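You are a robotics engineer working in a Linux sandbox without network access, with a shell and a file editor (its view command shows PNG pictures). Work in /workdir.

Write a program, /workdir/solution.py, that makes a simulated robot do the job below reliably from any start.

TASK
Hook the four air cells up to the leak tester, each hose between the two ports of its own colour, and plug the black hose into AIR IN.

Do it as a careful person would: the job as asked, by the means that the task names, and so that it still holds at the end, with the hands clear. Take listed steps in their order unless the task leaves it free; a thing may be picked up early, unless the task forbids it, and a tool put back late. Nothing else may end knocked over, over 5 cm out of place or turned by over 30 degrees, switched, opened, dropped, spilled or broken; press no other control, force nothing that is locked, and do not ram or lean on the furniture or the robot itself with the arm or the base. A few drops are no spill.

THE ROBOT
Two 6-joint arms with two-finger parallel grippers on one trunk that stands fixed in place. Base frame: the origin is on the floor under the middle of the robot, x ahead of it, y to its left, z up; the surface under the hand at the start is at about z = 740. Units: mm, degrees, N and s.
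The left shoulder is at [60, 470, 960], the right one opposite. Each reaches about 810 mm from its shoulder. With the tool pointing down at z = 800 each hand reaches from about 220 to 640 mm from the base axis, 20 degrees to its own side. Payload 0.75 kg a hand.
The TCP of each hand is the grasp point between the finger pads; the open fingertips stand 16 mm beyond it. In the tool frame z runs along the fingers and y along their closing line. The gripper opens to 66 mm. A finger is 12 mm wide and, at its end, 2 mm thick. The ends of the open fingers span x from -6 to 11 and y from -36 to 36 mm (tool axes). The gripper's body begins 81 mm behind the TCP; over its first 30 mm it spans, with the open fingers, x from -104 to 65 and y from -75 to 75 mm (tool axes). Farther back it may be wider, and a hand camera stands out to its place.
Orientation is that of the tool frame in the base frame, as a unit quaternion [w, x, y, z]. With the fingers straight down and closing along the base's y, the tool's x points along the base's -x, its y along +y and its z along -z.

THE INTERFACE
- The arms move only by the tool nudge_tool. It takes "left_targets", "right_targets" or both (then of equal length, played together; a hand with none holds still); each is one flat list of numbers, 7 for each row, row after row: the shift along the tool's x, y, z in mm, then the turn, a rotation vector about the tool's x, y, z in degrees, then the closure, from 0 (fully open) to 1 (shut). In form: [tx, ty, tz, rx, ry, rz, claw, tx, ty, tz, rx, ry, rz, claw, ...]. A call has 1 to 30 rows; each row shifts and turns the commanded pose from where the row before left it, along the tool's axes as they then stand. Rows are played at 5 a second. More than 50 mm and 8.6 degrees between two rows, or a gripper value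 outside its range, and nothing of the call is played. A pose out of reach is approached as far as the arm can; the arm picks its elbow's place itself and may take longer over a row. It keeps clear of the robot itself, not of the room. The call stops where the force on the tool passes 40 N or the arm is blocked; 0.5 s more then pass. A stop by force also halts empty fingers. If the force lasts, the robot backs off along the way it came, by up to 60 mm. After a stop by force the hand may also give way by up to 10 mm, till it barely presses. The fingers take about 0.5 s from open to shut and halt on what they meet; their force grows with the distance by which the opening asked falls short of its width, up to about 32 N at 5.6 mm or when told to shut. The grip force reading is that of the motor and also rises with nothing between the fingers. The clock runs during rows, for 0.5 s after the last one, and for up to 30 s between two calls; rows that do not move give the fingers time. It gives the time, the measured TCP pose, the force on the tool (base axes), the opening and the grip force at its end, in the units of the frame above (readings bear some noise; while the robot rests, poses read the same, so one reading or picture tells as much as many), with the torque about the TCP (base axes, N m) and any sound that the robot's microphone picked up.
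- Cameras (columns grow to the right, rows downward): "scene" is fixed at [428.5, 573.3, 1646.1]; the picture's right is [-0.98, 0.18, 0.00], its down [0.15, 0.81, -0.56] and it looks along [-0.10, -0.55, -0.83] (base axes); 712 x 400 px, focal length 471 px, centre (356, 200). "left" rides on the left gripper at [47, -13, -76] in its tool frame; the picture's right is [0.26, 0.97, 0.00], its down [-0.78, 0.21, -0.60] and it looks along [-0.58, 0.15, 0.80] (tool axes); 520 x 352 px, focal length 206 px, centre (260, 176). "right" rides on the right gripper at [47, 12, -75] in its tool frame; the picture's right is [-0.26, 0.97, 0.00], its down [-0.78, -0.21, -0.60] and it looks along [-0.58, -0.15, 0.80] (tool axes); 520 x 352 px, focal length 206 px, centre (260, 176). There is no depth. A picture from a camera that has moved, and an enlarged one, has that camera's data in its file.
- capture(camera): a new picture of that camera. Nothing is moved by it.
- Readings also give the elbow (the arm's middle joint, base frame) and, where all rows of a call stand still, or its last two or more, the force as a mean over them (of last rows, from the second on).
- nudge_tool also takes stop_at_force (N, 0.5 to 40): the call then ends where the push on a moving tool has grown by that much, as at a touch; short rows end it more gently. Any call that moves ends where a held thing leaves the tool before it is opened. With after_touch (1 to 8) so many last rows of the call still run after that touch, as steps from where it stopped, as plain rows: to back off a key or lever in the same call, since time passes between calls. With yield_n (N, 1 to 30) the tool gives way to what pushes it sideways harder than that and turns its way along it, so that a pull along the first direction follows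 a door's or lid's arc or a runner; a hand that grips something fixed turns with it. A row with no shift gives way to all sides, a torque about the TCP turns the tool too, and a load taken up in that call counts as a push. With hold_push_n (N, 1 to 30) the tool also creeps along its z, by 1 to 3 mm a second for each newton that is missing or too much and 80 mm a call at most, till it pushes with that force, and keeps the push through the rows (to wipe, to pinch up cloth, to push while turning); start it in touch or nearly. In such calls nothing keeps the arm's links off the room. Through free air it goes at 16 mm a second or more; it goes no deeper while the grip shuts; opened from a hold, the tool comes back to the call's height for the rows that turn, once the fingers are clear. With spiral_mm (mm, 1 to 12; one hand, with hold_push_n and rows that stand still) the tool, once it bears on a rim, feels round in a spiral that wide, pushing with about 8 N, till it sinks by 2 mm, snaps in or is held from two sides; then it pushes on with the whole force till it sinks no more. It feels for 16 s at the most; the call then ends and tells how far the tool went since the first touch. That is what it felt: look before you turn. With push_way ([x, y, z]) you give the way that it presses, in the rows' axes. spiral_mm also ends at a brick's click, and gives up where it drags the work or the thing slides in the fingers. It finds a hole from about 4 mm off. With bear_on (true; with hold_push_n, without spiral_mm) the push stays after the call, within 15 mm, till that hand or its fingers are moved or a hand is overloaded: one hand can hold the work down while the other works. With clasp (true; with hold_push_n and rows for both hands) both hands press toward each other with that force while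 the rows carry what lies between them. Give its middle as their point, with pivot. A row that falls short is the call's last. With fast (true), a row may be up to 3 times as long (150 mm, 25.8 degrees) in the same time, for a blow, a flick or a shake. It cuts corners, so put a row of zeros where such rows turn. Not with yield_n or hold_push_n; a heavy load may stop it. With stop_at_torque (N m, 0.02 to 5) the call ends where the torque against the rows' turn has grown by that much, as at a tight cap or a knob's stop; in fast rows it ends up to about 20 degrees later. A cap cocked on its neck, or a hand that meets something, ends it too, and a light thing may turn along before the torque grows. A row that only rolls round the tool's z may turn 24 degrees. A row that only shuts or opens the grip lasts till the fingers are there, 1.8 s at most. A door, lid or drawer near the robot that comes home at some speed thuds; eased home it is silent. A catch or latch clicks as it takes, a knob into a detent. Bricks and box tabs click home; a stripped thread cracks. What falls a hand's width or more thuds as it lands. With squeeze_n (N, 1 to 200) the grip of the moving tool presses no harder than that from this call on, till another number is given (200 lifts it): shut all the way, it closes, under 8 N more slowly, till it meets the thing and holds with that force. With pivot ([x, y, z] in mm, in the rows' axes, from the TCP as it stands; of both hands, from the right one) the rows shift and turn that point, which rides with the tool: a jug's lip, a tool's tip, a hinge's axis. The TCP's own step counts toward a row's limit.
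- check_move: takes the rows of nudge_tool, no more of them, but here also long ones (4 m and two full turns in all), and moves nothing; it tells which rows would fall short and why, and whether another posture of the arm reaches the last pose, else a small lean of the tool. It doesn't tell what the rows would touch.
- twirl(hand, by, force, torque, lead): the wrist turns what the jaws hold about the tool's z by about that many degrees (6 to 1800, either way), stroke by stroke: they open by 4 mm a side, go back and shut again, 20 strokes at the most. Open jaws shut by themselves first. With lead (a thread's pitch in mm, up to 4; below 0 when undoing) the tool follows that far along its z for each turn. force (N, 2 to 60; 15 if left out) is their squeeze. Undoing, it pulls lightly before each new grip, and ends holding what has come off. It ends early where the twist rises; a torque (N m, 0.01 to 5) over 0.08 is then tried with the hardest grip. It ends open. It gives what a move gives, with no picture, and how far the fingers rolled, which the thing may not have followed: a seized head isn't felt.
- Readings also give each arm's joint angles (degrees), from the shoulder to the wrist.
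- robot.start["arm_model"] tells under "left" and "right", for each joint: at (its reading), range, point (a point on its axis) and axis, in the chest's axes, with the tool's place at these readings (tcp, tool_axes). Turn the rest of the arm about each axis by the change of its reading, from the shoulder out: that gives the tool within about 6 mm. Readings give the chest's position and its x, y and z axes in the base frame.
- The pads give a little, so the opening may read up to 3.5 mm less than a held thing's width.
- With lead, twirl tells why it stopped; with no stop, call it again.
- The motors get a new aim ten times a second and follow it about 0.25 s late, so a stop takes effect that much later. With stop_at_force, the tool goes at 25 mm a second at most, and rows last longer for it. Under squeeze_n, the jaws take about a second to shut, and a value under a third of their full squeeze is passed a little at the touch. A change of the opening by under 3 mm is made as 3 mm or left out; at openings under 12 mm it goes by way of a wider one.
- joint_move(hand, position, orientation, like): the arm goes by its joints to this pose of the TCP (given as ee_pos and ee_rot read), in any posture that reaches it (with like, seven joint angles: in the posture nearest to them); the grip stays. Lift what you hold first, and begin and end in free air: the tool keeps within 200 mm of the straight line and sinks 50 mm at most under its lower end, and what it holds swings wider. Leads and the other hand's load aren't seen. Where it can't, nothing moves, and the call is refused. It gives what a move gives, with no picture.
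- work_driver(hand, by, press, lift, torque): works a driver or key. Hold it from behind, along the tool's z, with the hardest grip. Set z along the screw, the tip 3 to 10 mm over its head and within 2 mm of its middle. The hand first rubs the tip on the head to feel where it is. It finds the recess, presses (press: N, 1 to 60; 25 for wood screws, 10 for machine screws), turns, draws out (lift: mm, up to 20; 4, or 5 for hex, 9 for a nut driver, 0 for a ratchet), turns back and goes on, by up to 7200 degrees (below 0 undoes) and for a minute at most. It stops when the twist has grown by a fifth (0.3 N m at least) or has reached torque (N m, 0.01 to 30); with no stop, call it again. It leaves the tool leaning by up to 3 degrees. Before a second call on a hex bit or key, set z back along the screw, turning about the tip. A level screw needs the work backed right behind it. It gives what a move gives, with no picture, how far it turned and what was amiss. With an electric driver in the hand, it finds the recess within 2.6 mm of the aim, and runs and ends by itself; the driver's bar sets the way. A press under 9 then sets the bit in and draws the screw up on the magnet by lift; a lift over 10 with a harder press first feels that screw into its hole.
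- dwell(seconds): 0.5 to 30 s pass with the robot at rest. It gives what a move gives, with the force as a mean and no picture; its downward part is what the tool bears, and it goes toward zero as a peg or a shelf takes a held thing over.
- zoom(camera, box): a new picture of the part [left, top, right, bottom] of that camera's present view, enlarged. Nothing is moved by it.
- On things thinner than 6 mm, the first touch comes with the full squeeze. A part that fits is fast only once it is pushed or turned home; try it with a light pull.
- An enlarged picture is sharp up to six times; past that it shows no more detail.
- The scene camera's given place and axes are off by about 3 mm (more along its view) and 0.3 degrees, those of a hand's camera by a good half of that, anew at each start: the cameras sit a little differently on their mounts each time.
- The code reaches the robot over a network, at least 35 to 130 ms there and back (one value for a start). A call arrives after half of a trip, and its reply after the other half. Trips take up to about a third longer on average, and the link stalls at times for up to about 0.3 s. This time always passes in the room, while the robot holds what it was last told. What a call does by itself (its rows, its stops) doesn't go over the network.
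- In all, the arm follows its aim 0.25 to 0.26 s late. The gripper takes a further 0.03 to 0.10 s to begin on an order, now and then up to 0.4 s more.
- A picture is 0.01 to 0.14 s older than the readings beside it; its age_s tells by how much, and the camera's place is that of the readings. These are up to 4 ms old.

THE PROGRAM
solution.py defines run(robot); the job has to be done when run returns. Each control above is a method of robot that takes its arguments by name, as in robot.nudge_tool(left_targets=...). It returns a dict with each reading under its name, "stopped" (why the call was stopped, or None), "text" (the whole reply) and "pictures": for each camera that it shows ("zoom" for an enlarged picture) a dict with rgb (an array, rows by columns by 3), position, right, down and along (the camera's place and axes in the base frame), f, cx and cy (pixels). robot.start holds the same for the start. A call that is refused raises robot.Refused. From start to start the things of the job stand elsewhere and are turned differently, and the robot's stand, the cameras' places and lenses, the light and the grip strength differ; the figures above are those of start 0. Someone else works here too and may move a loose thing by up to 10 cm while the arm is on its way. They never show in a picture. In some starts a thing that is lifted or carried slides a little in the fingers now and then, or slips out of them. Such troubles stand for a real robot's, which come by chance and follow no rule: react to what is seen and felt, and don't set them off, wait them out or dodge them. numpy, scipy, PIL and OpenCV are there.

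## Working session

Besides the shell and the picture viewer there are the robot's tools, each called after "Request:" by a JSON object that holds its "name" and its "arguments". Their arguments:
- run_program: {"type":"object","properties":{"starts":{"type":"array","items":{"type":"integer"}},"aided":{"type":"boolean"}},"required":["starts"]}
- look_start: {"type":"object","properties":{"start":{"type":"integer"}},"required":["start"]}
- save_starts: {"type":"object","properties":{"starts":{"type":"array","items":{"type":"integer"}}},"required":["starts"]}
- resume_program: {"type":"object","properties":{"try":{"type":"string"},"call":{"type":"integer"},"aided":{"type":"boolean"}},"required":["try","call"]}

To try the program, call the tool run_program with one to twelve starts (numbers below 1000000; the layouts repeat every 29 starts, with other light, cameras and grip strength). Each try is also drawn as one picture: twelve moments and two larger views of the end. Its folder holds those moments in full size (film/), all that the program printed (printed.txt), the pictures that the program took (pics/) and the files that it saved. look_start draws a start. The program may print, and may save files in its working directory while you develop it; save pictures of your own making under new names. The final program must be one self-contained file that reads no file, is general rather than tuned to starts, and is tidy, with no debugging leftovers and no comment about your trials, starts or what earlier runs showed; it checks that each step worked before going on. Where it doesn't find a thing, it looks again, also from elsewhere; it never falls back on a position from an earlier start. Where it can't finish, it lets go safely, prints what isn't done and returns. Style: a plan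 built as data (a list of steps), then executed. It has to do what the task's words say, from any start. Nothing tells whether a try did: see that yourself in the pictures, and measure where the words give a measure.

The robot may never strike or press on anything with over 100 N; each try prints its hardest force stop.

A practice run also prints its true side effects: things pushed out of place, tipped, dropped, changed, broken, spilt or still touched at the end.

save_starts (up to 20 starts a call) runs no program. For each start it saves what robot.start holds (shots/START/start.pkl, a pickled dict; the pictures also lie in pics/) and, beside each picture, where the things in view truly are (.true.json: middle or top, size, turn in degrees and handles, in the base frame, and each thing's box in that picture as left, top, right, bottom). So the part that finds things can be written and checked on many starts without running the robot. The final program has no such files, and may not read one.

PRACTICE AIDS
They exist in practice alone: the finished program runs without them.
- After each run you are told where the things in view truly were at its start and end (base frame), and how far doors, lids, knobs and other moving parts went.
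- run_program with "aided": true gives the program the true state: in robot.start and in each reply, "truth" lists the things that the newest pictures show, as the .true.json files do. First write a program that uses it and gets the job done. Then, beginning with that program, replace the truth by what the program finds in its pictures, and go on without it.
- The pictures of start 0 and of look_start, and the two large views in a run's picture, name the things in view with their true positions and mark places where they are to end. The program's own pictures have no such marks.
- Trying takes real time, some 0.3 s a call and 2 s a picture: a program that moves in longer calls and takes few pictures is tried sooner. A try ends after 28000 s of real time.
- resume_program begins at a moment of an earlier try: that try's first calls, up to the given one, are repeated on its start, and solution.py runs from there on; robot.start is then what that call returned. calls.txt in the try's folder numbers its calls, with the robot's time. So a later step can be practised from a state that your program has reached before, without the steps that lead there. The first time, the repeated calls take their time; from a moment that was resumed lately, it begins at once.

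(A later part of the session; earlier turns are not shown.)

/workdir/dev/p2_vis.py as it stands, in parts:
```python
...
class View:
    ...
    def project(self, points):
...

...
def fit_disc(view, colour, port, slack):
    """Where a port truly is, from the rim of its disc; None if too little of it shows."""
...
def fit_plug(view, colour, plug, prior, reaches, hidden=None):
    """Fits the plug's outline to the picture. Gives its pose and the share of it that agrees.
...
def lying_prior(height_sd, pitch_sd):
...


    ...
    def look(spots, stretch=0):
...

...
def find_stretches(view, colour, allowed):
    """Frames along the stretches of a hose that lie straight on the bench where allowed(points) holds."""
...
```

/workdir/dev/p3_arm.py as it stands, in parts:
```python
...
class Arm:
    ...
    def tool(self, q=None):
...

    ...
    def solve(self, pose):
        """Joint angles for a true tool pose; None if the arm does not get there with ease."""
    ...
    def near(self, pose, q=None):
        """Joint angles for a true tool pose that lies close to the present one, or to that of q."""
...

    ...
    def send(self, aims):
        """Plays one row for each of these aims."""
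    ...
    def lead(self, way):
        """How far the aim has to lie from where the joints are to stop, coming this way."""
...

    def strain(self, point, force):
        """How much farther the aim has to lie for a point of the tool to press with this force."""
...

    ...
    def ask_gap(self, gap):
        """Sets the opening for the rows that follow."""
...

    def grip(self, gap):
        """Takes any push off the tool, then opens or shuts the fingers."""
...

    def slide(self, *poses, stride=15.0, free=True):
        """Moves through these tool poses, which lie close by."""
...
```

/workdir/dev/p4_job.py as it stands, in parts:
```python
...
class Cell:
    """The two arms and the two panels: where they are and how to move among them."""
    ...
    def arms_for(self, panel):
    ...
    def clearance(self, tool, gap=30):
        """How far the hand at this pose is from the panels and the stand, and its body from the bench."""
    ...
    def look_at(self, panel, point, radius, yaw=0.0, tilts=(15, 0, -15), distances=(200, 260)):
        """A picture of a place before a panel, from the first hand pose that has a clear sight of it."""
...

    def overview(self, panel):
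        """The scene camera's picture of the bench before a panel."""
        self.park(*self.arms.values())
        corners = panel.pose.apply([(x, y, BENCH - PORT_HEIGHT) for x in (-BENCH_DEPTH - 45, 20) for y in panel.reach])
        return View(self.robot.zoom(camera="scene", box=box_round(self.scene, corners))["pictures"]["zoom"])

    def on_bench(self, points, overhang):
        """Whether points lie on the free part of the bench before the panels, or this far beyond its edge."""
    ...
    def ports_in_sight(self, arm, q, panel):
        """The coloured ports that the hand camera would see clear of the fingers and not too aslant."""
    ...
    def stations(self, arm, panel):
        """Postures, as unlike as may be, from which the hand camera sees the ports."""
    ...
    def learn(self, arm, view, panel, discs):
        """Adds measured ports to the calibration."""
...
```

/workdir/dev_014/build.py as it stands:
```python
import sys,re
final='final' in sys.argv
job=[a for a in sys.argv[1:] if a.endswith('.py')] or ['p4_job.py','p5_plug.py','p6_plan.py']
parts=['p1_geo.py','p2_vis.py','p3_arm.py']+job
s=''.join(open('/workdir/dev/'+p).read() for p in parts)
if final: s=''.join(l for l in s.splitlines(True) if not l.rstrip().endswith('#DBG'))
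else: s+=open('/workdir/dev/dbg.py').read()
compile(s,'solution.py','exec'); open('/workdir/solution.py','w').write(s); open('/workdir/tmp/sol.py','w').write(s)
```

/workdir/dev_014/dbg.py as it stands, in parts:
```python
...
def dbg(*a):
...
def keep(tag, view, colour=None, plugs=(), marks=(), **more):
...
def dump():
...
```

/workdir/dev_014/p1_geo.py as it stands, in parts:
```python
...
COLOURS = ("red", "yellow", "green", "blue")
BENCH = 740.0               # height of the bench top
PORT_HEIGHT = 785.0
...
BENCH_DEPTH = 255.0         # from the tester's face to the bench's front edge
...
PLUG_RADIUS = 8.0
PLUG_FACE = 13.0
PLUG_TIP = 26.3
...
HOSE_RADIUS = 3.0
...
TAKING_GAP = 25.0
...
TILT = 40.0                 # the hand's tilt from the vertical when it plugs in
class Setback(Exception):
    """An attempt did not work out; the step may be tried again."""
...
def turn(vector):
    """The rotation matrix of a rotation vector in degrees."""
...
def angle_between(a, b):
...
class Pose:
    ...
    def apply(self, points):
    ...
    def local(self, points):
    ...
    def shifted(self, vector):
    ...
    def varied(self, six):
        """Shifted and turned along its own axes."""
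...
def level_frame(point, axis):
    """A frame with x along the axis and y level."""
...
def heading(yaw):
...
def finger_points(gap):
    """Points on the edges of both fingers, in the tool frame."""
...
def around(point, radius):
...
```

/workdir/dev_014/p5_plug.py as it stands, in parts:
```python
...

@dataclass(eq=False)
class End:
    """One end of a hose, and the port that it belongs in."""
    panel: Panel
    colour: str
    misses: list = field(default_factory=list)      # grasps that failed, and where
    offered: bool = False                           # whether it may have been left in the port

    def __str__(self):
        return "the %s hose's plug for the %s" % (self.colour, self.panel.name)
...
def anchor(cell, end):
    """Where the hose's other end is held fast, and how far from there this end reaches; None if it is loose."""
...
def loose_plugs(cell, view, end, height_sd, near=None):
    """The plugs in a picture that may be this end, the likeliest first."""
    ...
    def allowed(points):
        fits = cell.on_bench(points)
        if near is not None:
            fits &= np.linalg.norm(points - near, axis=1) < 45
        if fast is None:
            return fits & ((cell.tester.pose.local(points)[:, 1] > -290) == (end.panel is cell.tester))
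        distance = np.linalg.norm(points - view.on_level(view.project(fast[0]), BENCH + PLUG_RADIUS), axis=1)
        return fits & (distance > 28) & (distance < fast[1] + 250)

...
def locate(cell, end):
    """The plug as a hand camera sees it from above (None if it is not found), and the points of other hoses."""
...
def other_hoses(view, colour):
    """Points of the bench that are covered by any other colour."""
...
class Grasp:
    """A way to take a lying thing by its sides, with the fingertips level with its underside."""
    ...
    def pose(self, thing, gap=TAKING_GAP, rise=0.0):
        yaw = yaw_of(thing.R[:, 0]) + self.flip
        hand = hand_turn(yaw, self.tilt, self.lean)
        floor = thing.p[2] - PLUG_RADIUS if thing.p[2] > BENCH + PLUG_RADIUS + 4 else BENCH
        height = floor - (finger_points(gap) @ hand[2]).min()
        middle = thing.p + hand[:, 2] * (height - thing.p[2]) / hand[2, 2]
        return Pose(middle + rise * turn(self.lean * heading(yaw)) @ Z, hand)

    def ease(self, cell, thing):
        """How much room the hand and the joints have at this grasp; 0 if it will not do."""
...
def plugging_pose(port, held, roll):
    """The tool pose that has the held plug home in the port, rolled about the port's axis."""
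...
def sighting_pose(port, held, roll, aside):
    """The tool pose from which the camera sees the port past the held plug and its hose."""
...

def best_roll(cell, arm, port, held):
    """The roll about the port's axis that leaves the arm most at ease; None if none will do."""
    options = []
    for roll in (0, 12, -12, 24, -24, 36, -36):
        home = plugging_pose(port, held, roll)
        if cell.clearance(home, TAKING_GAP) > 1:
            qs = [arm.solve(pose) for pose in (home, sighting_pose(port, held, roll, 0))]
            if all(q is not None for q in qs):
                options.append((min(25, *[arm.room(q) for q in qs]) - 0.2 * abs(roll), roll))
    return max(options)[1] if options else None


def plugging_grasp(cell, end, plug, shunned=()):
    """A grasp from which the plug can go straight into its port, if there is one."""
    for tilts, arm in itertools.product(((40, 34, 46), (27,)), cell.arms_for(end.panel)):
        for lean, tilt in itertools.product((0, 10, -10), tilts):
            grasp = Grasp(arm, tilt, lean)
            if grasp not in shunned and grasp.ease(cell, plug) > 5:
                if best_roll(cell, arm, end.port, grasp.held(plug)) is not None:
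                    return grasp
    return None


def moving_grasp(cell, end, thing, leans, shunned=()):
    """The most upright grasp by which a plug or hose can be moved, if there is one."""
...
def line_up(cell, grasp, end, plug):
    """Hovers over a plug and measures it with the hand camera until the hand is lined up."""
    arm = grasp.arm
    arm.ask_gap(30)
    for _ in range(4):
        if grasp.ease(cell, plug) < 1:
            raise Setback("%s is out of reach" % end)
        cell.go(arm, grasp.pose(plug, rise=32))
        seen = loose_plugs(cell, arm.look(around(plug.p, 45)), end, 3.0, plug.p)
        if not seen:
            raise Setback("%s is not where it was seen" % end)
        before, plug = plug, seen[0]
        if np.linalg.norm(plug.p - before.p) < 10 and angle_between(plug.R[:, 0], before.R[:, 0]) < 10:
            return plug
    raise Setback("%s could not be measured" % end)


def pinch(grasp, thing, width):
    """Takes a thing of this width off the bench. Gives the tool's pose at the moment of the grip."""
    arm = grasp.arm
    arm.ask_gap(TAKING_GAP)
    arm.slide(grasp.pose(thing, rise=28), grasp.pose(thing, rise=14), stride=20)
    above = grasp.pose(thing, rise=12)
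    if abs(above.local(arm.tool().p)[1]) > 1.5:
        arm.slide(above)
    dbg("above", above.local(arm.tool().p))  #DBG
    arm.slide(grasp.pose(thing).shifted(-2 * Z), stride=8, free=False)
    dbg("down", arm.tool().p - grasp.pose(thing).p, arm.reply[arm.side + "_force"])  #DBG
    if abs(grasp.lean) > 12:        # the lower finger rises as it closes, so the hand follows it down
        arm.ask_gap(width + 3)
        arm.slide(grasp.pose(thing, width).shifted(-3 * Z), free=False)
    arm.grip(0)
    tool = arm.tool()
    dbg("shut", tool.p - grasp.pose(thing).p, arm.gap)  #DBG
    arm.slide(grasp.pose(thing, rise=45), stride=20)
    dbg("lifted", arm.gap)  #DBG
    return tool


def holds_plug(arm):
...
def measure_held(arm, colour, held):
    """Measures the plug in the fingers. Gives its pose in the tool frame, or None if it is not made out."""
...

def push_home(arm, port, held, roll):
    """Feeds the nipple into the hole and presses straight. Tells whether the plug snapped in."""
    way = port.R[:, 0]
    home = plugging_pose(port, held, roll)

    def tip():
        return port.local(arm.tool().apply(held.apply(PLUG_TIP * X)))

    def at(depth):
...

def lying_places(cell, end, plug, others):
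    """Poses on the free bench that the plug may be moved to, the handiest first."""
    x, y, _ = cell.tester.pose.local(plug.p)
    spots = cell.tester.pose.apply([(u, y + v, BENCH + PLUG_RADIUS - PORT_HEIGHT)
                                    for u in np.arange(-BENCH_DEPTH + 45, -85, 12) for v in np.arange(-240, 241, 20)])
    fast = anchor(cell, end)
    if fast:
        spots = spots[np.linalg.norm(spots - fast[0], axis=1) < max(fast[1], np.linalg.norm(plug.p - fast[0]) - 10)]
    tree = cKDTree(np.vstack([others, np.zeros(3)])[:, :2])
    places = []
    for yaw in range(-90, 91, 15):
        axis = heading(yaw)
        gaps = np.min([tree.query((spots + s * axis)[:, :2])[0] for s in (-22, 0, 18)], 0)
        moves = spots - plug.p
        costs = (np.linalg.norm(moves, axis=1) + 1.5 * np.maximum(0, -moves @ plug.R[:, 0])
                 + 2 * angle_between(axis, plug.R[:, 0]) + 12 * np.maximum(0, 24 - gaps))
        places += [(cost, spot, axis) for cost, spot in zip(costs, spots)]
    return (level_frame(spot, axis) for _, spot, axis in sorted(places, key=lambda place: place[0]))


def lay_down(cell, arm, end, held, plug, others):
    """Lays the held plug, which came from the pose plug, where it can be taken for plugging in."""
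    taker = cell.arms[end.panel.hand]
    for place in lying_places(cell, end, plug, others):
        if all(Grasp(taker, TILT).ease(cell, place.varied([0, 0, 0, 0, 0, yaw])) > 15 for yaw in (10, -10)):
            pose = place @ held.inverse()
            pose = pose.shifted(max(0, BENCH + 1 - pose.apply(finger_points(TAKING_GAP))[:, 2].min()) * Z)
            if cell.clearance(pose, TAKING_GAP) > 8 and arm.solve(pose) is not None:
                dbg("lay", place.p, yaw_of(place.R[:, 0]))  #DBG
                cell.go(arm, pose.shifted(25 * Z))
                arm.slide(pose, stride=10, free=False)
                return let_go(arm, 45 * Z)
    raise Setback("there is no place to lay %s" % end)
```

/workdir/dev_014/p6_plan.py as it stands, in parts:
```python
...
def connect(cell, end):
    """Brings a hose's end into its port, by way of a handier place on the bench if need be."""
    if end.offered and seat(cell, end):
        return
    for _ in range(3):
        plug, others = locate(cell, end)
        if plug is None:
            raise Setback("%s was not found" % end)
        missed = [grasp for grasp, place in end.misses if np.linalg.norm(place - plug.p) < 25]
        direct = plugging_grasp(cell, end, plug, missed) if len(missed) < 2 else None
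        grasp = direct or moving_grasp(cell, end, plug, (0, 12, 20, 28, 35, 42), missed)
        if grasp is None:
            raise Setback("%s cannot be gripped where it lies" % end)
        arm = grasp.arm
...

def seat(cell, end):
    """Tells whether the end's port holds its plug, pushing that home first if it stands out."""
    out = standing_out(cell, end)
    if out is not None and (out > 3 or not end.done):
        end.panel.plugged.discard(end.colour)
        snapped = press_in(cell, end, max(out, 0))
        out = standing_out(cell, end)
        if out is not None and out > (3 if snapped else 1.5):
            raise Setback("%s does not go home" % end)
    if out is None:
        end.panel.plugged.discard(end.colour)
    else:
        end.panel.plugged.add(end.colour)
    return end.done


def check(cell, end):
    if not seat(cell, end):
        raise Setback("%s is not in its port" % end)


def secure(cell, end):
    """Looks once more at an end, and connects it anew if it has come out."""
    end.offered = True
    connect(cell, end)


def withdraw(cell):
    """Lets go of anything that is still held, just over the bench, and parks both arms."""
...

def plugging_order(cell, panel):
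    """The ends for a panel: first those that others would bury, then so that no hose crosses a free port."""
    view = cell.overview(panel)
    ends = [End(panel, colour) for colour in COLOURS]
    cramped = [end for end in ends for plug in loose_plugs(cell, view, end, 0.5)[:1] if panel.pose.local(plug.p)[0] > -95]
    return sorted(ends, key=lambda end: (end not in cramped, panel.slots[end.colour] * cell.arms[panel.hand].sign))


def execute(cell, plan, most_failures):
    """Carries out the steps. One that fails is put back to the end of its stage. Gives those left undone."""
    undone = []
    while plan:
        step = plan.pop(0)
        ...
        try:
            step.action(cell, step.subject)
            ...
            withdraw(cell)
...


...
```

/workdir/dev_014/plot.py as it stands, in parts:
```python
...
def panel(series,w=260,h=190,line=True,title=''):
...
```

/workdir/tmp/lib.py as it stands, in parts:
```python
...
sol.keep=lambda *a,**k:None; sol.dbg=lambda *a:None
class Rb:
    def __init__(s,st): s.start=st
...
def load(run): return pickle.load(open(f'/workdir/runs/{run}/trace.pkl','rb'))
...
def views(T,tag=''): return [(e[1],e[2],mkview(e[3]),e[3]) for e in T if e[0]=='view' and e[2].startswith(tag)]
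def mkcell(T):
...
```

```bash
cd /workdir && cat > tmp/ed.py <<'E'
def sub(f,a,b,n=1):
    s=open('/workdir/dev/'+f).read(); assert s.count(a)>=1,(f,a); open('/workdir/dev/'+f,'w').write(s.replace(a,b,n))
def cut(f,a,b,new):
    s=open('/workdir/dev/'+f).read(); i=s.index(a); j=s.index(b,i) if b else len(s); open('/workdir/dev/'+f,'w').write(s[:i]+new+s[j:])
E
python3 - <<'E'
import sys; sys.path.insert(0,'tmp')
from ed import *
f='p4_job.py'
sub(f,"def overview(self, panel):","def overview(self, panel, wider=0.0):")
sub(f,"""        corners = panel.pose.apply([(x, y, BENCH - PORT_HEIGHT) for x in (-BENCH_DEPTH - 45, 20) for y in panel.reach])""",
"""        corners = panel.pose.apply([(x, y, BENCH - PORT_HEIGHT) for x in (-BENCH_DEPTH - 45, 20)
                                    for y in (panel.reach[0] - wider, panel.reach[1] + wider)])""")
f='p5_plug.py'
sub(f,"fits = cell.on_bench(points)","fits = cell.on_bench(points, 18 if end.colour == \"black\" else 55)")
sub(f,"""        height = floor - (finger_points(gap) @ hand[2]).min()
        middle = thing.p + hand[:, 2] * (height - thing.p[2]) / hand[2, 2]
""","""        height = floor + 1.5 - (finger_points(gap) @ hand[2]).min()
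        middle = thing.p - 2 * heading(yaw - self.flip) + hand[:, 2] * (height - thing.p[2]) / hand[2, 2]
""")
cut(f,"def best_roll(","def plugging_grasp(",'''def best_roll(cell, arm, port, held, margin=0.0):
    """The roll about the port's axis that leaves the arm most at ease; None if none leaves this margin."""
    options = []
    for roll in (0, 12, -12, 24, -24, 36, -36):
        home = plugging_pose(port, held, roll)
        if cell.clearance(home, TAKING_GAP) > margin - 1:
            qs = [arm.solve(pose) for pose in (home, sighting_pose(port, held, roll, 0))]
            room = min(25, *[-1 if q is None else arm.room(q) for q in qs])
            if room > margin:
                options.append((room - 0.2 * abs(roll), roll))
    return max(options)[1] if options else None


''')
sub(f,"best_roll(cell, arm, end.port, grasp.held(plug))","best_roll(cell, arm, end.port, grasp.held(plug), 3)")
sub(f,'''        if not seen:
            raise Setback("%s is not where it was seen" % end)
        before, plug = plug, seen[0]
''','''        seen = [other for other in seen if angle_between(other.R[:, 0], plug.R[:, 0]) < 60]
        if not seen:
            seen, agreement = fit_plug(view, end.colour, plug, lying_prior(3.0, 6), (5, 3, 1.5, 0.8))
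            keep("refit", view, end.colour, [seen]); dbg("refit", agreement, seen.p - plug.p)  #DBG
            if agreement < 0.4:
                raise Setback("%s is not where it was seen" % end)
            seen = [seen]
        before, plug = plug, seen[0]
''')
sub(f,'''        seen = loose_plugs(cell, arm.look(around(plug.p, 45)), end, 3.0, plug.p)
''','''        view = arm.look(around(plug.p, 45))
        seen = loose_plugs(cell, view, end, 3.0, plug.p)
''')
sub(f,"    arm.slide(grasp.pose(thing).shifted(-2 * Z), stride=8, free=False)","    touch = (-0.5 if width > 10 else -2) * Z\n    arm.slide(grasp.pose(thing).shifted(touch), stride=8, free=False)")
sub(f,"grasp.pose(thing, width).shifted(-3 * Z)","grasp.pose(thing, width + 3).shifted(touch - Z)")
cut(f,"def push_home(","def lying_places(",'''def likeliest_hole(misses):
    """Where on a port's face the hole most likely is, given the spots at which the nipple met the face."""
    grid = np.dstack(np.meshgrid(*[np.arange(-4, 4.1, 0.25)] * 2))
    odds = np.exp(-(grid ** 2).sum(2) / 3.5)
    for miss in misses:
        odds /= 1 + np.exp(4 * (1.3 - np.linalg.norm(grid - miss, axis=2)))
    return grid.reshape(-1, 2)[cv2.GaussianBlur(odds, (0, 0), 3).argmax()]


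class Feed:
    """A held plug on its way along a port's axis. Depths are those of the nipple's tip behind the face."""

    def __init__(self, arm, port, held, roll):
        self.arm, self.port, self.held = arm, port, held
        self.home = plugging_pose(port, held, roll)
        self.way, self.up = port.R[:, 0], port.R @ turn(roll * X) @ Z
        self.centre = np.zeros(2)       # where on the face the hole is taken to be
        self.entered = self.snapped = False

    def tip(self):
        return self.port.local(self.arm.tool().apply(self.held.apply(PLUG_TIP * X)))

    def pose(self, depth):
        return self.home.shifted(self.port.R @ np.r_[depth - PLUG_TIP + PLUG_FACE, self.centre])

    def enter(self):
        """Takes the hole to be where the nipple now is."""
        self.centre, self.entered = self.tip()[1:], True

    def peck(self):
        """Sets the nipple at one likely spot after another, till it goes in."""
        misses = []
        self.arm.slide(self.pose(-21).shifted(8 * self.up), self.pose(-15))
        while len(misses) < 5 and holds_plug(self.arm):
            self.centre = likeliest_hole(misses)
            for depth in (-10, -6.5, -3.5, -3, -3, -2.5):
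                self.arm.slide(self.pose(depth))
                dbg("align", depth, self.tip(), self.centre, self.arm.force)  #DBG
                if depth > -4 and np.linalg.norm(self.tip()[1:] - self.centre) < 0.7:
                    break
            self.push()
            if self.entered:
                return
            misses.append(self.tip()[1:])
        self.arm.slide(self.pose(-10), self.pose(-17), stride=6)

    def push(self):
        """Feeds the plug on along the axis, pressing harder as it resists, till it snaps in or stands on the face."""
        arm = self.arm
        force, trim, snaps, stops = 0.0, np.zeros(6), arm.snaps, 0
        for _ in range(22):
            depth = self.tip()[0]
            goal = arm.near(self.pose(depth + 2.5))
            try:
                arm.send([goal + arm.lead(goal - arm.q) + arm.strain(self.port.p, force * self.way) + trim])
            except Setback:
                stops += 1
            reached = self.tip()[0]
            dbg("push", force, self.tip(), arm.force, arm.snaps > snaps)  #DBG
            if arm.snaps > snaps:
                self.entered = self.snapped = True
                return
            if reached > 3.5 and not self.entered:
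                self.enter()
                trim[:] = 0
            trim += 0.5 * (arm.near(self.pose(reached)) - arm.q)
            if reached - depth < 1.5:
                force += 3.5 if np.linalg.norm(arm.force) < 33 else 8
            if force > (40 if self.entered else 11) or reached > 19 or stops > 1 or not holds_plug(arm):
                return

    def let_go(self):
        let_go(self.arm, -8 * self.way + 45 * self.up)


def let_go(arm, away):
    """Opens the fingers and draws the hand away."""
    arm.grip(TAKING_GAP)
    arm.slide(arm.tool().shifted(away))


def insert(cell, arm, end, held):
    """Carries the held plug to its port and feeds it in, measuring both anew for each go. Tells whether it snapped."""
    for go, aside in enumerate(np.array([22, -22, 30, -14]) * cell.arms[end.panel.hand].sign):
        roll = best_roll(cell, arm, end.port, held)
        if roll is None:
            raise Setback("%s sits badly in the fingers" % end)
        poses = [sighting_pose(end.port, held, roll, aside * share) for share in (1, -1, 0)]
        cell.go(arm, next(pose for pose in poses if arm.solve(pose) is not None))
        if not holds_plug(arm):
            raise Setback("%s has left the fingers" % end)
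        view = arm.look(around(end.port.p, 30))
        cell.learn(arm, view, end.panel, {end.colour: fit_disc(view, end.colour, end.port, 6)})
        disc = fit_disc(view, end.colour, end.port, 4)
        keep("port", view, end.colour, marks=[end.port.p] + ([disc.p] if disc else []), port=end.port)  #DBG
        dbg("port", disc and disc.p - end.port.p, "roll", roll, "room", arm.room(arm.q))  #DBG
        measured = measure_held(arm, end.colour, held)
        held = measured or held
        if measured is None or (disc is None and go == 0):
            continue
        home = plugging_pose(end.port, held, roll)
        if cell.clearance(home, 2 * PLUG_RADIUS) > -1 and arm.solve(home) is not None:
            feed = Feed(arm, disc or end.port, held, roll)
            end.offered = True
            feed.peck()
            if feed.entered:
                feed.let_go()
                return feed.snapped
    raise Setback("%s did not go in" % end)


def standing_out(cell, end):
    """Looks at a port: how far its plug stands out from home, or None if it holds none."""
    for yaw in (0, 25 * cell.arms[end.panel.hand].sign):
        view = cell.look_at(end.panel, end.port.apply(-12 * X), 35, yaw, (35, 25, 45, 15), (150, 200))
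        port = fit_disc(view, end.colour, end.port, 4) or end.port

        def prior(pose):
            return [*(port.local(pose.p)[1:] / 0.8), *(np.degrees(pose.R[:, 0] @ port.R)[1:] / 2.5)]

        fits = [fit_plug(view, end.colour, port.varied([-PLUG_FACE - out, 0, 0, 0, 0, 0]), prior, (3, 1.5, 0.8))
                for out in (0, 5, 10)]
        plug, agreement = max(fits, key=lambda fit: fit[1])
        keep("seat", view, end.colour, [plug], port=end.port)  #DBG
        dbg("seat", end.colour, agreement, port.local(plug.p) + PLUG_FACE * X, port.p - end.port.p)  #DBG
        if agreement > 0.4:
            return -port.local(plug.p)[0] - PLUG_FACE
    return None


def plugging_arms(cell, end):
    """The arms that reach the end's port, each with a plug's usual place in its fingers and the roll for that."""
    for arm in cell.arms_for(end.panel):
        held = Grasp(arm, TILT).held(level_frame((BENCH + PLUG_RADIUS) * Z, X))
        roll = best_roll(cell, arm, end.port, held, 3)
        if roll is not None:
            yield arm, held, roll


def press_in(cell, end, out):
    """Takes hold of a plug that stands out of its port and pushes it home. Tells whether it snapped."""
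    for arm, held, roll in plugging_arms(cell, end):
        feed = Feed(arm, end.port, held, roll)
        pose = feed.home.shifted(-out * feed.way)
        arm.ask_gap(TAKING_GAP + 4)
        cell.go(arm, pose.shifted(-8 * feed.way + 45 * feed.up))
        arm.slide(pose.shifted(15 * feed.up), pose, stride=10, free=False)
        arm.grip(0)
        if holds_plug(arm):
            feed = Feed(arm, end.port, measure_held(arm, end.colour, held) or held, roll)
            feed.enter()
            feed.push()
        feed.let_go()
        return feed.snapped
    return False


''')
cut(f,"    taker = cell.arms[end.panel.hand]","            pose = place @ held",'''    takers = [Grasp(taker, TILT) for taker, _, _ in plugging_arms(cell, end)]
    for place in lying_places(cell, end, plug, others):
        if any(all(taker.ease(cell, place.varied([0, 0, 0, 0, 0, yaw])) > 15 for yaw in (10, -10)) for taker in takers):
''')
sub(f,"max(0, BENCH + 1 - pose","max(0, BENCH + 2.5 - pose")
open('dev/'+f,'a').write('''

def drags(cell, end, plug):
    """Ways to draw a hose's end toward the middle of the free bench: a stretch to pinch, a grasp and a shift."""
    view = cell.overview(end.panel, 170)
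    fast = anchor(cell, end)
    stretches = find_stretches(view, end.colour, lambda points: cell.on_bench(points, 0))
    if end.colour == "black":
        stretches = [stretch for stretch in stretches if np.linalg.norm(stretch.p - fast[0]) < fast[1] + 60]
    keep("hose", view, marks=[s.p for s in stretches])  #DBG
    if not stretches:
        return
    root = fast[0] if fast else end.port.apply(-1000 * cell.arms[end.panel.hand].sign * Y)
    tail = plug.p if plug else max((stretch.p for stretch in stretches), key=lambda p: np.linalg.norm(p - root))
    others = cKDTree(np.vstack([other_hoses(view, end.colour), np.zeros(3), *[place for _, place in end.misses]]))
    stretches = [stretch for stretch in stretches if 45 < np.linalg.norm(stretch.p - tail) < 330]
    for stretch in sorted(stretches, key=lambda s: np.linalg.norm(s.p - tail) + 15 * max(0, 20 - others.query(s.p)[0])):
        grasp = moving_grasp(cell, end, stretch, (0, 12, 20))
        (x, y, _), (tail_x, tail_y, _) = cell.tester.pose.local([stretch.p, tail])
        across = np.clip(x - 1.2 * (tail_x + BENCH_DEPTH / 2), 45 - BENCH_DEPTH, -70) - x
        for share in (1, 0.7) if grasp else ():
            shift = share * cell.tester.pose.R @ [across, np.copysign(70, y - tail_y), 0]
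            if grasp.ease(cell, stretch.shifted(shift)) > 4:
                yield stretch, grasp, shift


def drag_clear(cell, end, plug):
    """Frees a plug that cannot be gripped, or is not to be seen, by drawing its hose along."""
    for stretch, grasp, shift in drags(cell, end, plug):
        dbg("DRAG", stretch.p, grasp.arm.side, grasp.tilt, grasp.lean, grasp.flip, shift)  #DBG
        arm = grasp.arm
        end.misses.append((None, stretch.p))
        arm.ask_gap(30)
        cell.go(arm, grasp.pose(stretch, rise=32))
        view = arm.look(around(stretch.p, 45))
        seen = find_stretches(view, end.colour, lambda points: np.linalg.norm(points - stretch.p, axis=1) < 40)
        keep("hose", view, marks=[s.p for s in seen])  #DBG
        seen = min(seen, key=lambda other: np.linalg.norm(other.p - stretch.p), default=None)
        if seen is None:
            raise Setback("the %s hose is not where it was seen" % end.colour)
        stretch = level_frame(seen.p, seen.R[:, 0] * np.sign(seen.R[:, 0] @ stretch.R[:, 0]))
        if grasp.ease(cell, stretch) < 1:
            raise Setback("the %s hose is out of reach" % end.colour)
        pinch(grasp, stretch, 2 * HOSE_RADIUS)
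        if arm.gap < 1.5:
            raise Setback("the %s hose is not in the fingers" % end.colour)
        arm.slide(*[grasp.pose(stretch).shifted(share * shift + up * Z) for share, up in ((0.5, 40), (1, 30), (1, 6))], free=False)
        return let_go(arm, 45 * Z)
    raise Setback("%s %s" % (end, "cannot be gripped where it lies" if plug else "was not found"))
''')

f='p6_plan.py'
cut(f,"    for _ in range(3):\n        plug, others","def seat(",'''    for _ in range(4):
        plug, others = locate(cell, end)
        missed = [grasp for grasp, place in end.misses if plug and np.linalg.norm(place - plug.p) < 20]
        direct = plugging_grasp(cell, end, plug, missed) if plug and len(missed) < 2 else None
        grasp = direct or (moving_grasp(cell, end, plug, (0, 12, 20, 28, 35, 42), missed) if plug and len(missed) < 3 else None)
        if grasp is None:
            drag_clear(cell, end, plug)
            continue
        arm = grasp.arm
        dbg("GRASP", arm.side, grasp.tilt, grasp.lean, grasp.flip, "direct" if direct else "move", "ease", grasp.ease(cell, plug))  #DBG
        end.misses.append((grasp, plug.p))
        plug = line_up(cell, grasp, end, plug)
        held = grasp.held(plug, pinch(grasp, plug, 2 * PLUG_RADIUS))
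        if not holds_plug(arm):
            raise Setback("%s is not in the fingers" % end)
        try:
            if direct and insert(cell, arm, end, held):
                end.panel.plugged.add(end.colour)
        finally:
            if holds_plug(arm):
                lay_down(cell, arm, end, held, plug, others)
        if direct:
            if not seat(cell, end):
                raise Setback("%s is not in its port" % end)
            return
    raise Setback("%s could not be laid ready" % end)


''')
cut(f,"def check(","def secure(","")
cut(f,"@dataclass\nclass Step","def plugging_order",'''@dataclass
class Step:
    stage: int
    action: callable
    subject: object
    tries: int


''')
cut(f,"def execute(",None,'''def execute(cell, plan):
    """Carries out the steps. One that fails is tried again, by turns at once and at the end of its stage.

    Gives the last setback of each subject that was given up.
    """
    given_up = {}
    while plan:
        step = plan.pop(0)
        dbg("=====", step.action.__name__, step.subject, step.tries, "t", max(a.reply["time"] for a in cell.arms.values()))  #DBG
        try:
            step.action(cell, step.subject)
            given_up.pop(step.subject, None)
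        except (Setback, cell.robot.Refused) as setback:
            dbg("SETBACK", setback)  #DBG
            print("setback:", setback)  #DBG
            withdraw(cell)
            step.tries -= 1
            if step.tries == 0:
                given_up[step.subject] = setback
            else:
                plan.insert(0 if step.tries % 2 else sum(other.stage <= step.stage for other in plan), step)
    return given_up


def run(robot):
  try:  #DBG
    cell = Cell(robot)
    given_up = execute(cell, [Step(0, survey, panel, 3) for panel in cell.panels])
    if given_up:
        print("Not done: no hose is plugged in.")
    else:
        hoses = [end for panel in cell.panels for end in plugging_order(cell, panel)]
        supply = End(cell.tester, "black")
        plan = [*[Step(1, connect, end, 6) for end in hoses],
                *[Step(2, secure, end, 4) for end in reversed(hoses)],
                Step(3, connect, supply, 8),
                *[Step(4, secure, end, 4) for end in (*hoses, supply) if end.panel is cell.tester]]
        given_up = execute(cell, plan)
    withdraw(cell)
    for subject, setback in given_up.items():
        print("Not done: %s (%s)." % (subject, setback))
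    print("time", max(a.reply["time"] for a in cell.arms.values()))  #DBG
  finally: dump()  #DBG
''')
E
python3 dev/build.py
sed -i 's/^class Rb:/class Rb:\n    def joint_move(s,**k): return s.start/' tmp/lib.py
cat > tmp/t31.py <<'E'
import sys; sys.path.insert(0,'tmp')
from lib import *
import time
for run in ('014_start0','014_start14'):
    T=load(run); c=mkcell(T)
    for P in c.panels:
        arm=c.arms[P.hand]; t=time.time(); st=c.stations(arm,P); print(P.name,len(st),'%.1f'%(time.time()-t)); 
        for q in st: print('   ',np.round(q),len(c.ports_in_sight(arm,q,P)),np.round(arm.tool(q).p))
    V=[v for v in views(T,'seek') if v[2].tool is None]
    v=V[0][2]; im=v.rgb.astype(np.uint8).copy()
    for col in (*COLOURS,'black'):
        S=find_stretches(v,col,lambda p:c.on_bench(p,0)); print(col,len(S))
        for s in S:
            a,b=v.project(s.apply([[-3,0,0],[3,0,0]])); cv2.line(im,tuple(map(int,a)),tuple(map(int,b)),(255,0,255),1)
    cv2.imwrite(f'tmp/h_{run}.png',im[...,::-1])
m=[]
for i in range(8): m.append(likeliest_hole(m))
print(np.array(m))
E
python3 tmp/t31.py && python3 -c "
import cv2,numpy as np
cv2.imwrite('tmp/o.png',np.hstack([cv2.imread('tmp/h_014_start%d.png'%n) for n in (0,14)]))"
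```

```text
tester 7 0.2
    [ 57.   9. 126. -89.  23. 114.] 4 [371. 136. 909.]
    [ 51.  12. 107. -28.  32.  50.] 3 [404. 121. 933.]
    [ 73.  34.  83. -57.  60. 105.] 4 [357.   4. 909.]
    [ 72.  47.  54. -45.  76.  51.] 3 [371. -33. 916.]
    [ 69.  30.  85. -49.  64.  60.] 3 [372.  54. 916.]
    [ 73.  24. 108. -73.  54.  87.] 3 [345.  80. 896.]
    [ 74.  44.  70. -56.  81.  80.] 4 [358.  29. 896.]
rack 7 0.3
    [ -10.  -15.  154.   96.   27. -125.] 3 [ 369. -435.  908.]
    [ 56.  -1. 140. -83.  41. 119.] 4 [ 355. -263.  908.]
    [ 28.  -7. 131.  -8.  22.   6.] 4 [ 400. -294.  932.]
    [ 59.  22.  99. -50.  72.  69.] 3 [ 390. -189.  916.]
    [ 40. -10. 143. -72.  36.  59.] 3 [ 370. -353.  916.]
    [ 39.   1. 123. -46.  51.  34.] 3 [ 404. -329.  928.]
    [ 57.  26. 115. -76.  59.  94.] 3 [ 416. -224.  859.]
red 36
yellow 40
green 30
blue 29
black 121
tester 7 0.3
    [  11.   15.  126.  107.   31. -100.] 3 [490. 285. 888.]
    [ 45.  17. 113. -86.  14.  94.] 4 [464. 143. 908.]
    [ 32.  13. 105. -10.  26.  10.] 3 [497. 215. 932.]
    [ 62.  47.  59. -53.  76.  98.] 3 [458.  52. 908.]
    [ 52.  25.  96. -56.  50.  48.] 3 [465. 148. 915.]
    [ 50.  38.  65. -38.  72.  27.] 3 [499. 125. 927.]
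    [ 57.  27.  96. -66.  45.  97.] 4 [451.  98. 908.]
rack 7 0.2
    [ 52.  18. 110. -72.  38. 112.] 4 [ 451. -168.  908.]
    [ 34.  15. 102. -11.  27.  22.] 4 [ 496. -199.  932.]
    [ 56.  47.  54. -45.  81.  60.] 3 [487. -94. 915.]
    [ 44.  21.  94. -35.  43.  70.] 4 [ 487. -168.  932.]
    [ 54.  44.  78. -66.  61.  81.] 3 [ 513. -129.  858.]
    [ 51.  41.  59. -36.  75.  35.] 3 [ 499. -108.  927.]
    [ 47.  27.  90. -50.  64.  66.] 3 [ 486. -220.  915.]
red 50
yellow 42
green 29
blue 47
black 100
[[ 0.    0.  ]
 [-1.5   0.  ]
 [ 1.5   0.  ]
 [ 0.   -1.75]
 [ 0.    1.75]
 [-1.75 -1.75]
 [ 1.75  1.75]
 [-1.75  1.75]]
```

View /workdir/tmp/o.png

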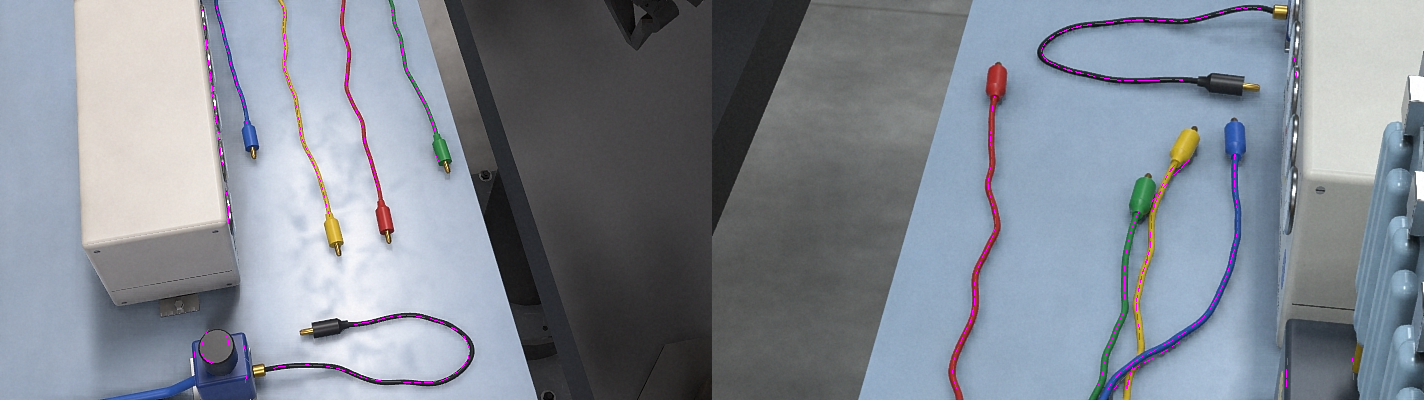

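Request:
{"name": "run_program", "arguments": {"starts": [0,14,1,11,16,24]}}

```text
start 0: the program crashed; ended at 7 s after 4 calls; force stops 0; side effects: none; picture: runs/015_start0/film.png
truly, at the start (base frame, mm): green hose middle [238.0, -223.0, 743.0]; green hose plug middle [226.0, 95.0, 748.0], turned 5.0 degrees; green hose plug middle [246.0, -542.0, 748.0], turned -2.0 degrees; red hose middle [301.0, -154.0, 743.0]; red hose plug middle [306.0, 165.0, 748.0], turned 12.0 degrees; red hose plug middle [292.0, -472.0, 748.0], turned -10.0 degrees; blue hose middle [449.0, -280.0, 743.0]; blue hose plug middle [433.0, 38.0, 748.0], turned 4.0 degrees; blue hose plug middle [459.0, -599.0, 748.0], turned 1.0 degrees; yellow hose middle [379.0, -149.0, 743.0]; yellow hose plug middle [362.0, 169.0, 748.0], turned 6.0 degrees; yellow hose plug middle [392.0, -468.0, 748.0], turned -1.0 degrees; black hose middle [332.0, 302.0, 746.0]; black hose plug middle [390.0, 267.0, 748.0], turned 64.0 degrees
truly, at the end (base frame, mm): green hose middle [238.0, -223.0, 743.0]; green hose plug middle [226.0, 95.0, 748.0], turned 5.0 degrees; green hose plug middle [246.0, -542.0, 748.0], turned -2.0 degrees; red hose middle [301.0, -154.0, 743.0]; red hose plug middle [306.0, 165.0, 748.0], turned 12.0 degrees; red hose plug middle [292.0, -472.0, 748.0], turned -10.0 degrees; blue hose middle [449.0, -280.0, 743.0]; blue hose plug middle [433.0, 38.0, 748.0], turned 4.0 degrees; blue hose plug middle [459.0, -599.0, 748.0], turned 1.0 degrees; yellow hose middle [379.0, -149.0, 743.0]; yellow hose plug middle [362.0, 169.0, 748.0], turned 6.0 degrees; yellow hose plug middle [392.0, -468.0, 748.0], turned -1.0 degrees; black hose middle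 [332.0, 302.0, 746.0]; black hose plug middle [390.0, 267.0, 748.0], turned 64.0 degrees
Traceback (most recent call last):
  File "solution.py", line 1473, in run
    given_up = execute(cell, [Step(0, survey, panel, 3) for panel in cell.panels])
  File "solution.py", line 1456, in execute
    step.action(cell, step.subject)
    ~~~~~~~~~~~^^^^^^^^^^^^^^^^^^^^
  File "solution.py", line 1357, in survey
    cell.survey(panel)
    ~~~~~~~~~~~^^^^^^^
  File "solution.py", line 810, in survey
    view = arm.look()
  File "solution.py", line 671, in look
    self.take(reply)
    ~~~~~~~~~^^^^^^^
  File "solution.py", line 577, in take
    w, x, y, z = reply[self.side + "_ee_rot"]
                 ~~~~~^^^^^^^^^^^^^^^^^^^^^^^
KeyError: 'left_ee_rot'

start 14: the program crashed; ended at 7 s after 4 calls; force stops 0; side effects: none; picture: runs/015_start14/film.png
truly, at the start (base frame, mm): green hose middle [441.0, -164.0, 743.0]; green hose plug middle [466.0, 153.0, 748.0], turned -1.0 degrees; green hose plug middle [413.0, -482.0, 748.0], turned -9.0 degrees; red hose middle [366.0, -33.0, 743.0]; red hose plug middle [339.0, 284.0, 748.0], turned 18.0 degrees; red hose plug middle [390.0, -351.0, 748.0], turned -4.0 degrees; blue hose middle [475.0, -70.0, 746.0]; blue hose plug middle [529.0, 234.0, 748.0], turned -177.0 degrees; blue hose plug middle [450.0, -378.0, 748.0], turned 178.0 degrees; yellow hose middle [479.0, -97.0, 743.0]; yellow hose plug middle [493.0, 219.0, 748.0], turned -13.0 degrees; yellow hose plug middle [478.0, -415.0, 748.0], turned -6.0 degrees; black hose middle [444.0, 358.0, 746.0]; black hose plug middle [522.0, 305.0, 748.0], turned 43.0 degrees
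truly, at the end (base frame, mm): green hose middle [441.0, -164.0, 743.0]; green hose plug middle [466.0, 153.0, 748.0], turned -1.0 degrees; green hose plug middle [413.0, -482.0, 748.0], turned -9.0 degrees; red hose middle [366.0, -33.0, 743.0]; red hose plug middle [339.0, 284.0, 748.0], turned 18.0 degrees; red hose plug middle [390.0, -351.0, 748.0], turned -4.0 degrees; blue hose middle [475.0, -70.0, 746.0]; blue hose plug middle [529.0, 234.0, 748.0], turned -177.0 degrees; blue hose plug middle [450.0, -378.0, 748.0], turned 178.0 degrees; yellow hose middle [479.0, -97.0, 743.0]; yellow hose plug middle [493.0, 219.0, 748.0], turned -13.0 degrees; yellow hose plug middle [478.0, -415.0, 748.0], turned -6.0 degrees; black hose middle [444.0, 358.0, 746.0]; black hose plug middle [522.0, 305.0, 748.0], turned 43.0 degrees
Traceback (most recent call last):
  File "solution.py", line 1473, in run
    given_up = execute(cell, [Step(0, survey, panel, 3) for panel in cell.panels])
  File "solution.py", line 1456, in execute
    step.action(cell, step.subject)
    ~~~~~~~~~~~^^^^^^^^^^^^^^^^^^^^
  File "solution.py", line 1357, in survey
    cell.survey(panel)
    ~~~~~~~~~~~^^^^^^^
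  File "solution.py", line 810, in survey
    view = arm.look()
  File "solution.py", line 671, in look
    self.take(reply)
    ~~~~~~~~~^^^^^^^
  File "solution.py", line 577, in take
    w, x, y, z = reply[self.side + "_ee_rot"]
                 ~~~~~^^^^^^^^^^^^^^^^^^^^^^^
KeyError: 'left_ee_rot'

start 1: the program crashed; ended at 7 s after 4 calls; force stops 0; side effects: none; picture: runs/015_start1/film.png
truly, at the start (base frame, mm): green hose middle [358.0, -68.0, 744.0]; green hose plug middle [433.0, 237.0, 748.0], turned 159.0 degrees; green hose plug middle [357.0, -380.0, 748.0], turned 7.0 degrees; red hose middle [394.0, -73.0, 744.0]; red hose plug middle [264.0, 186.0, 712.0], turned -91.0 degrees; red hose plug middle [378.0, -376.0, 748.0], turned 162.0 degrees; blue hose middle [485.0, -192.0, 744.0]; blue hose plug middle [533.0, 118.0, 748.0], turned -179.0 degrees; blue hose plug middle [448.0, -505.0, 748.0], turned 179.0 degrees; yellow hose middle [491.0, -114.0, 743.0]; yellow hose plug middle [455.0, 200.0, 748.0], turned 5.0 degrees; yellow hose plug middle [530.0, -426.0, 748.0], turned -11.0 degrees; black hose middle [427.0, 327.0, 746.0]; black hose plug middle [478.0, 269.0, 748.0], turned 56.0 degrees
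truly, at the end (base frame, mm): green hose middle [358.0, -68.0, 744.0]; green hose plug middle [433.0, 237.0, 748.0], turned 159.0 degrees; green hose plug middle [357.0, -380.0, 748.0], turned 7.0 degrees; red hose middle [394.0, -73.0, 744.0]; red hose plug middle [264.0, 186.0, 712.0], turned -91.0 degrees; red hose plug middle [378.0, -376.0, 748.0], turned 162.0 degrees; blue hose middle [485.0, -192.0, 744.0]; blue hose plug middle [533.0, 118.0, 748.0], turned -179.0 degrees; blue hose plug middle [448.0, -505.0, 748.0], turned 179.0 degrees; yellow hose middle [491.0, -114.0, 743.0]; yellow hose plug middle [455.0, 200.0, 748.0], turned 5.0 degrees; yellow hose plug middle [530.0, -426.0, 748.0], turned -11.0 degrees; black hose middle [427.0, 327.0, 746.0]; black hose plug middle [478.0, 269.0, 748.0], turned 56.0 degrees
Traceback (most recent call last):
  File "solution.py", line 1473, in run
    given_up = execute(cell, [Step(0, survey, panel, 3) for panel in cell.panels])
  File "solution.py", line 1456, in execute
    step.action(cell, step.subject)
    ~~~~~~~~~~~^^^^^^^^^^^^^^^^^^^^
  File "solution.py", line 1357, in survey
    cell.survey(panel)
    ~~~~~~~~~~~^^^^^^^
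  File "solution.py", line 810, in survey
    view = arm.look()
  File "solution.py", line 671, in look
    self.take(reply)
    ~~~~~~~~~^^^^^^^
  File "solution.py", line 577, in take
    w, x, y, z = reply[self.side + "_ee_rot"]
                 ~~~~~^^^^^^^^^^^^^^^^^^^^^^^
KeyError: 'left_ee_rot'

start 11: the program crashed; ended at 7 s after 4 calls; force stops 0; side effects: none; picture: runs/015_start11/film.png
truly, at the start (base frame, mm): green hose middle [367.0, -222.0, 744.0]; green hose plug middle [415.0, 90.0, 748.0], turned 175.0 degrees; green hose plug middle [322.0, -536.0, 748.0], turned -116.0 degrees; red hose middle [312.0, -59.0, 743.0]; red hose plug middle [287.0, 258.0, 748.0], turned 20.0 degrees; red hose plug middle [312.0, -376.0, 748.0], turned -43.0 degrees; blue hose middle [488.0, -205.0, 743.0]; blue hose plug middle [501.0, 114.0, 748.0], turned -1.0 degrees; blue hose plug middle [471.0, -523.0, 748.0], turned -4.0 degrees; yellow hose middle [385.0, -88.0, 743.0]; yellow hose plug middle [350.0, 226.0, 748.0], turned 6.0 degrees; yellow hose plug middle [425.0, -400.0, 748.0], turned -6.0 degrees; black hose middle [378.0, 325.0, 746.0]; black hose plug middle [431.0, 265.0, 748.0], turned 53.0 degrees
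truly, at the end (base frame, mm): green hose middle [367.0, -222.0, 744.0]; green hose plug middle [415.0, 90.0, 748.0], turned 175.0 degrees; green hose plug middle [322.0, -536.0, 748.0], turned -116.0 degrees; red hose middle [312.0, -59.0, 743.0]; red hose plug middle [287.0, 258.0, 748.0], turned 20.0 degrees; red hose plug middle [312.0, -376.0, 748.0], turned -43.0 degrees; blue hose middle [488.0, -205.0, 743.0]; blue hose plug middle [501.0, 114.0, 748.0], turned -1.0 degrees; blue hose plug middle [471.0, -523.0, 748.0], turned -4.0 degrees; yellow hose middle [385.0, -88.0, 743.0]; yellow hose plug middle [350.0, 226.0, 748.0], turned 6.0 degrees; yellow hose plug middle [425.0, -400.0, 748.0], turned -6.0 degrees; black hose middle [378.0, 325.0, 746.0]; black hose plug middle [431.0, 265.0, 748.0], turned 53.0 degrees
Traceback (most recent call last):
  File "solution.py", line 1473, in run
    given_up = execute(cell, [Step(0, survey, panel, 3) for panel in cell.panels])
  File "solution.py", line 1456, in execute
    step.action(cell, step.subject)
    ~~~~~~~~~~~^^^^^^^^^^^^^^^^^^^^
  File "solution.py", line 1357, in survey
    cell.survey(panel)
    ~~~~~~~~~~~^^^^^^^
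  File "solution.py", line 810, in survey
    view = arm.look()
  File "solution.py", line 671, in look
    self.take(reply)
    ~~~~~~~~~^^^^^^^
  File "solution.py", line 577, in take
    w, x, y, z = reply[self.side + "_ee_rot"]
                 ~~~~~^^^^^^^^^^^^^^^^^^^^^^^
KeyError: 'left_ee_rot'

start 16: the program crashed; ended at 7 s after 4 calls; force stops 0; side effects: none; picture: runs/015_start16/film.png
truly, at the start (base frame, mm): green hose middle [321.0, -178.0, 743.0]; green hose plug middle [306.0, 140.0, 748.0], turned 6.0 degrees; green hose plug middle [331.0, -496.0, 748.0], turned -2.0 degrees; red hose middle [403.0, -206.0, 743.0]; red hose plug middle [326.0, 103.0, 748.0], turned 31.0 degrees; red hose plug middle [457.0, -520.0, 748.0], turned 2.0 degrees; blue hose middle [389.0, -112.0, 744.0]; blue hose plug middle [387.0, 203.0, 748.0], turned -170.0 degrees; blue hose plug middle [397.0, -426.0, 748.0], turned -163.0 degrees; yellow hose middle [459.0, -105.0, 744.0]; yellow hose plug middle [484.0, 212.0, 748.0], turned 1.0 degrees; yellow hose plug middle [406.0, -415.0, 761.0], turned -142.0 degrees; black hose middle [397.0, 318.0, 746.0]; black hose plug middle [479.0, 288.0, 748.0], turned 57.0 degrees
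truly, at the end (base frame, mm): green hose middle [321.0, -178.0, 743.0]; green hose plug middle [306.0, 140.0, 748.0], turned 6.0 degrees; green hose plug middle [331.0, -496.0, 748.0], turned -2.0 degrees; red hose middle [403.0, -206.0, 743.0]; red hose plug middle [326.0, 103.0, 748.0], turned 31.0 degrees; red hose plug middle [457.0, -520.0, 748.0], turned 2.0 degrees; blue hose middle [389.0, -112.0, 744.0]; blue hose plug middle [387.0, 203.0, 748.0], turned -170.0 degrees; blue hose plug middle [397.0, -426.0, 748.0], turned -163.0 degrees; yellow hose middle [459.0, -105.0, 744.0]; yellow hose plug middle [484.0, 212.0, 748.0], turned 1.0 degrees; yellow hose plug middle [406.0, -415.0, 761.0], turned -142.0 degrees; black hose middle [397.0, 318.0, 746.0]; black hose plug middle [479.0, 288.0, 748.0], turned 57.0 degrees
Traceback (most recent call last):
  File "solution.py", line 1473, in run
    given_up = execute(cell, [Step(0, survey, panel, 3) for panel in cell.panels])
  File "solution.py", line 1456, in execute
    step.action(cell, step.subject)
    ~~~~~~~~~~~^^^^^^^^^^^^^^^^^^^^
  File "solution.py", line 1357, in survey
    cell.survey(panel)
    ~~~~~~~~~~~^^^^^^^
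  File "solution.py", line 810, in survey
    view = arm.look()
  File "solution.py", line 671, in look
    self.take(reply)
    ~~~~~~~~~^^^^^^^
  File "solution.py", line 577, in take
    w, x, y, z = reply[self.side + "_ee_rot"]
                 ~~~~~^^^^^^^^^^^^^^^^^^^^^^^
KeyError: 'left_ee_rot'

start 24: the program crashed; ended at 7 s after 4 calls; force stops 0; side effects: none; picture: runs/015_start24/film.png
truly, at the start (base frame, mm): green hose middle [377.0, -247.0, 744.0]; green hose plug middle [451.0, 63.0, 748.0], turned -35.0 degrees; green hose plug middle [328.0, -561.0, 748.0], turned -5.0 degrees; red hose middle [357.0, -144.0, 743.0]; red hose plug middle [416.0, 150.0, 748.0], turned -174.0 degrees; red hose plug middle [287.0, -444.0, 748.0], turned 4.0 degrees; blue hose middle [311.0, -90.0, 745.0]; blue hose plug middle [298.0, 219.0, 748.0], turned 170.0 degrees; blue hose plug middle [426.0, -369.0, 748.0], turned -169.0 degrees; yellow hose middle [366.0, -81.0, 744.0]; yellow hose plug middle [351.0, 234.0, 748.0], turned -9.0 degrees; yellow hose plug middle [389.0, -393.0, 748.0], turned -9.0 degrees; black hose middle [332.0, 348.0, 746.0]; black hose plug middle [392.0, 307.0, 748.0], turned 59.0 degrees
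truly, at the end (base frame, mm): green hose middle [377.0, -247.0, 744.0]; green hose plug middle [451.0, 63.0, 748.0], turned -35.0 degrees; green hose plug middle [328.0, -561.0, 748.0], turned -5.0 degrees; red hose middle [357.0, -144.0, 743.0]; red hose plug middle [416.0, 150.0, 748.0], turned -174.0 degrees; red hose plug middle [287.0, -444.0, 748.0], turned 4.0 degrees; blue hose middle [311.0, -90.0, 745.0]; blue hose plug middle [298.0, 219.0, 748.0], turned 170.0 degrees; blue hose plug middle [426.0, -369.0, 748.0], turned -169.0 degrees; yellow hose middle [366.0, -81.0, 744.0]; yellow hose plug middle [351.0, 234.0, 748.0], turned -9.0 degrees; yellow hose plug middle [389.0, -393.0, 748.0], turned -9.0 degrees; black hose middle [332.0, 348.0, 746.0]; black hose plug middle [392.0, 307.0, 748.0], turned 59.0 degrees
Traceback (most recent call last):
  File "solution.py", line 1473, in run
    given_up = execute(cell, [Step(0, survey, panel, 3) for panel in cell.panels])
  File "solution.py", line 1456, in execute
    step.action(cell, step.subject)
    ~~~~~~~~~~~^^^^^^^^^^^^^^^^^^^^
  File "solution.py", line 1357, in survey
    cell.survey(panel)
    ~~~~~~~~~~~^^^^^^^
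  File "solution.py", line 810, in survey
    view = arm.look()
  File "solution.py", line 671, in look
    self.take(reply)
    ~~~~~~~~~^^^^^^^
  File "solution.py", line 577, in take
    w, x, y, z = reply[self.side + "_ee_rot"]
                 ~~~~~^^^^^^^^^^^^^^^^^^^^^^^
KeyError: 'left_ee_rot'
```

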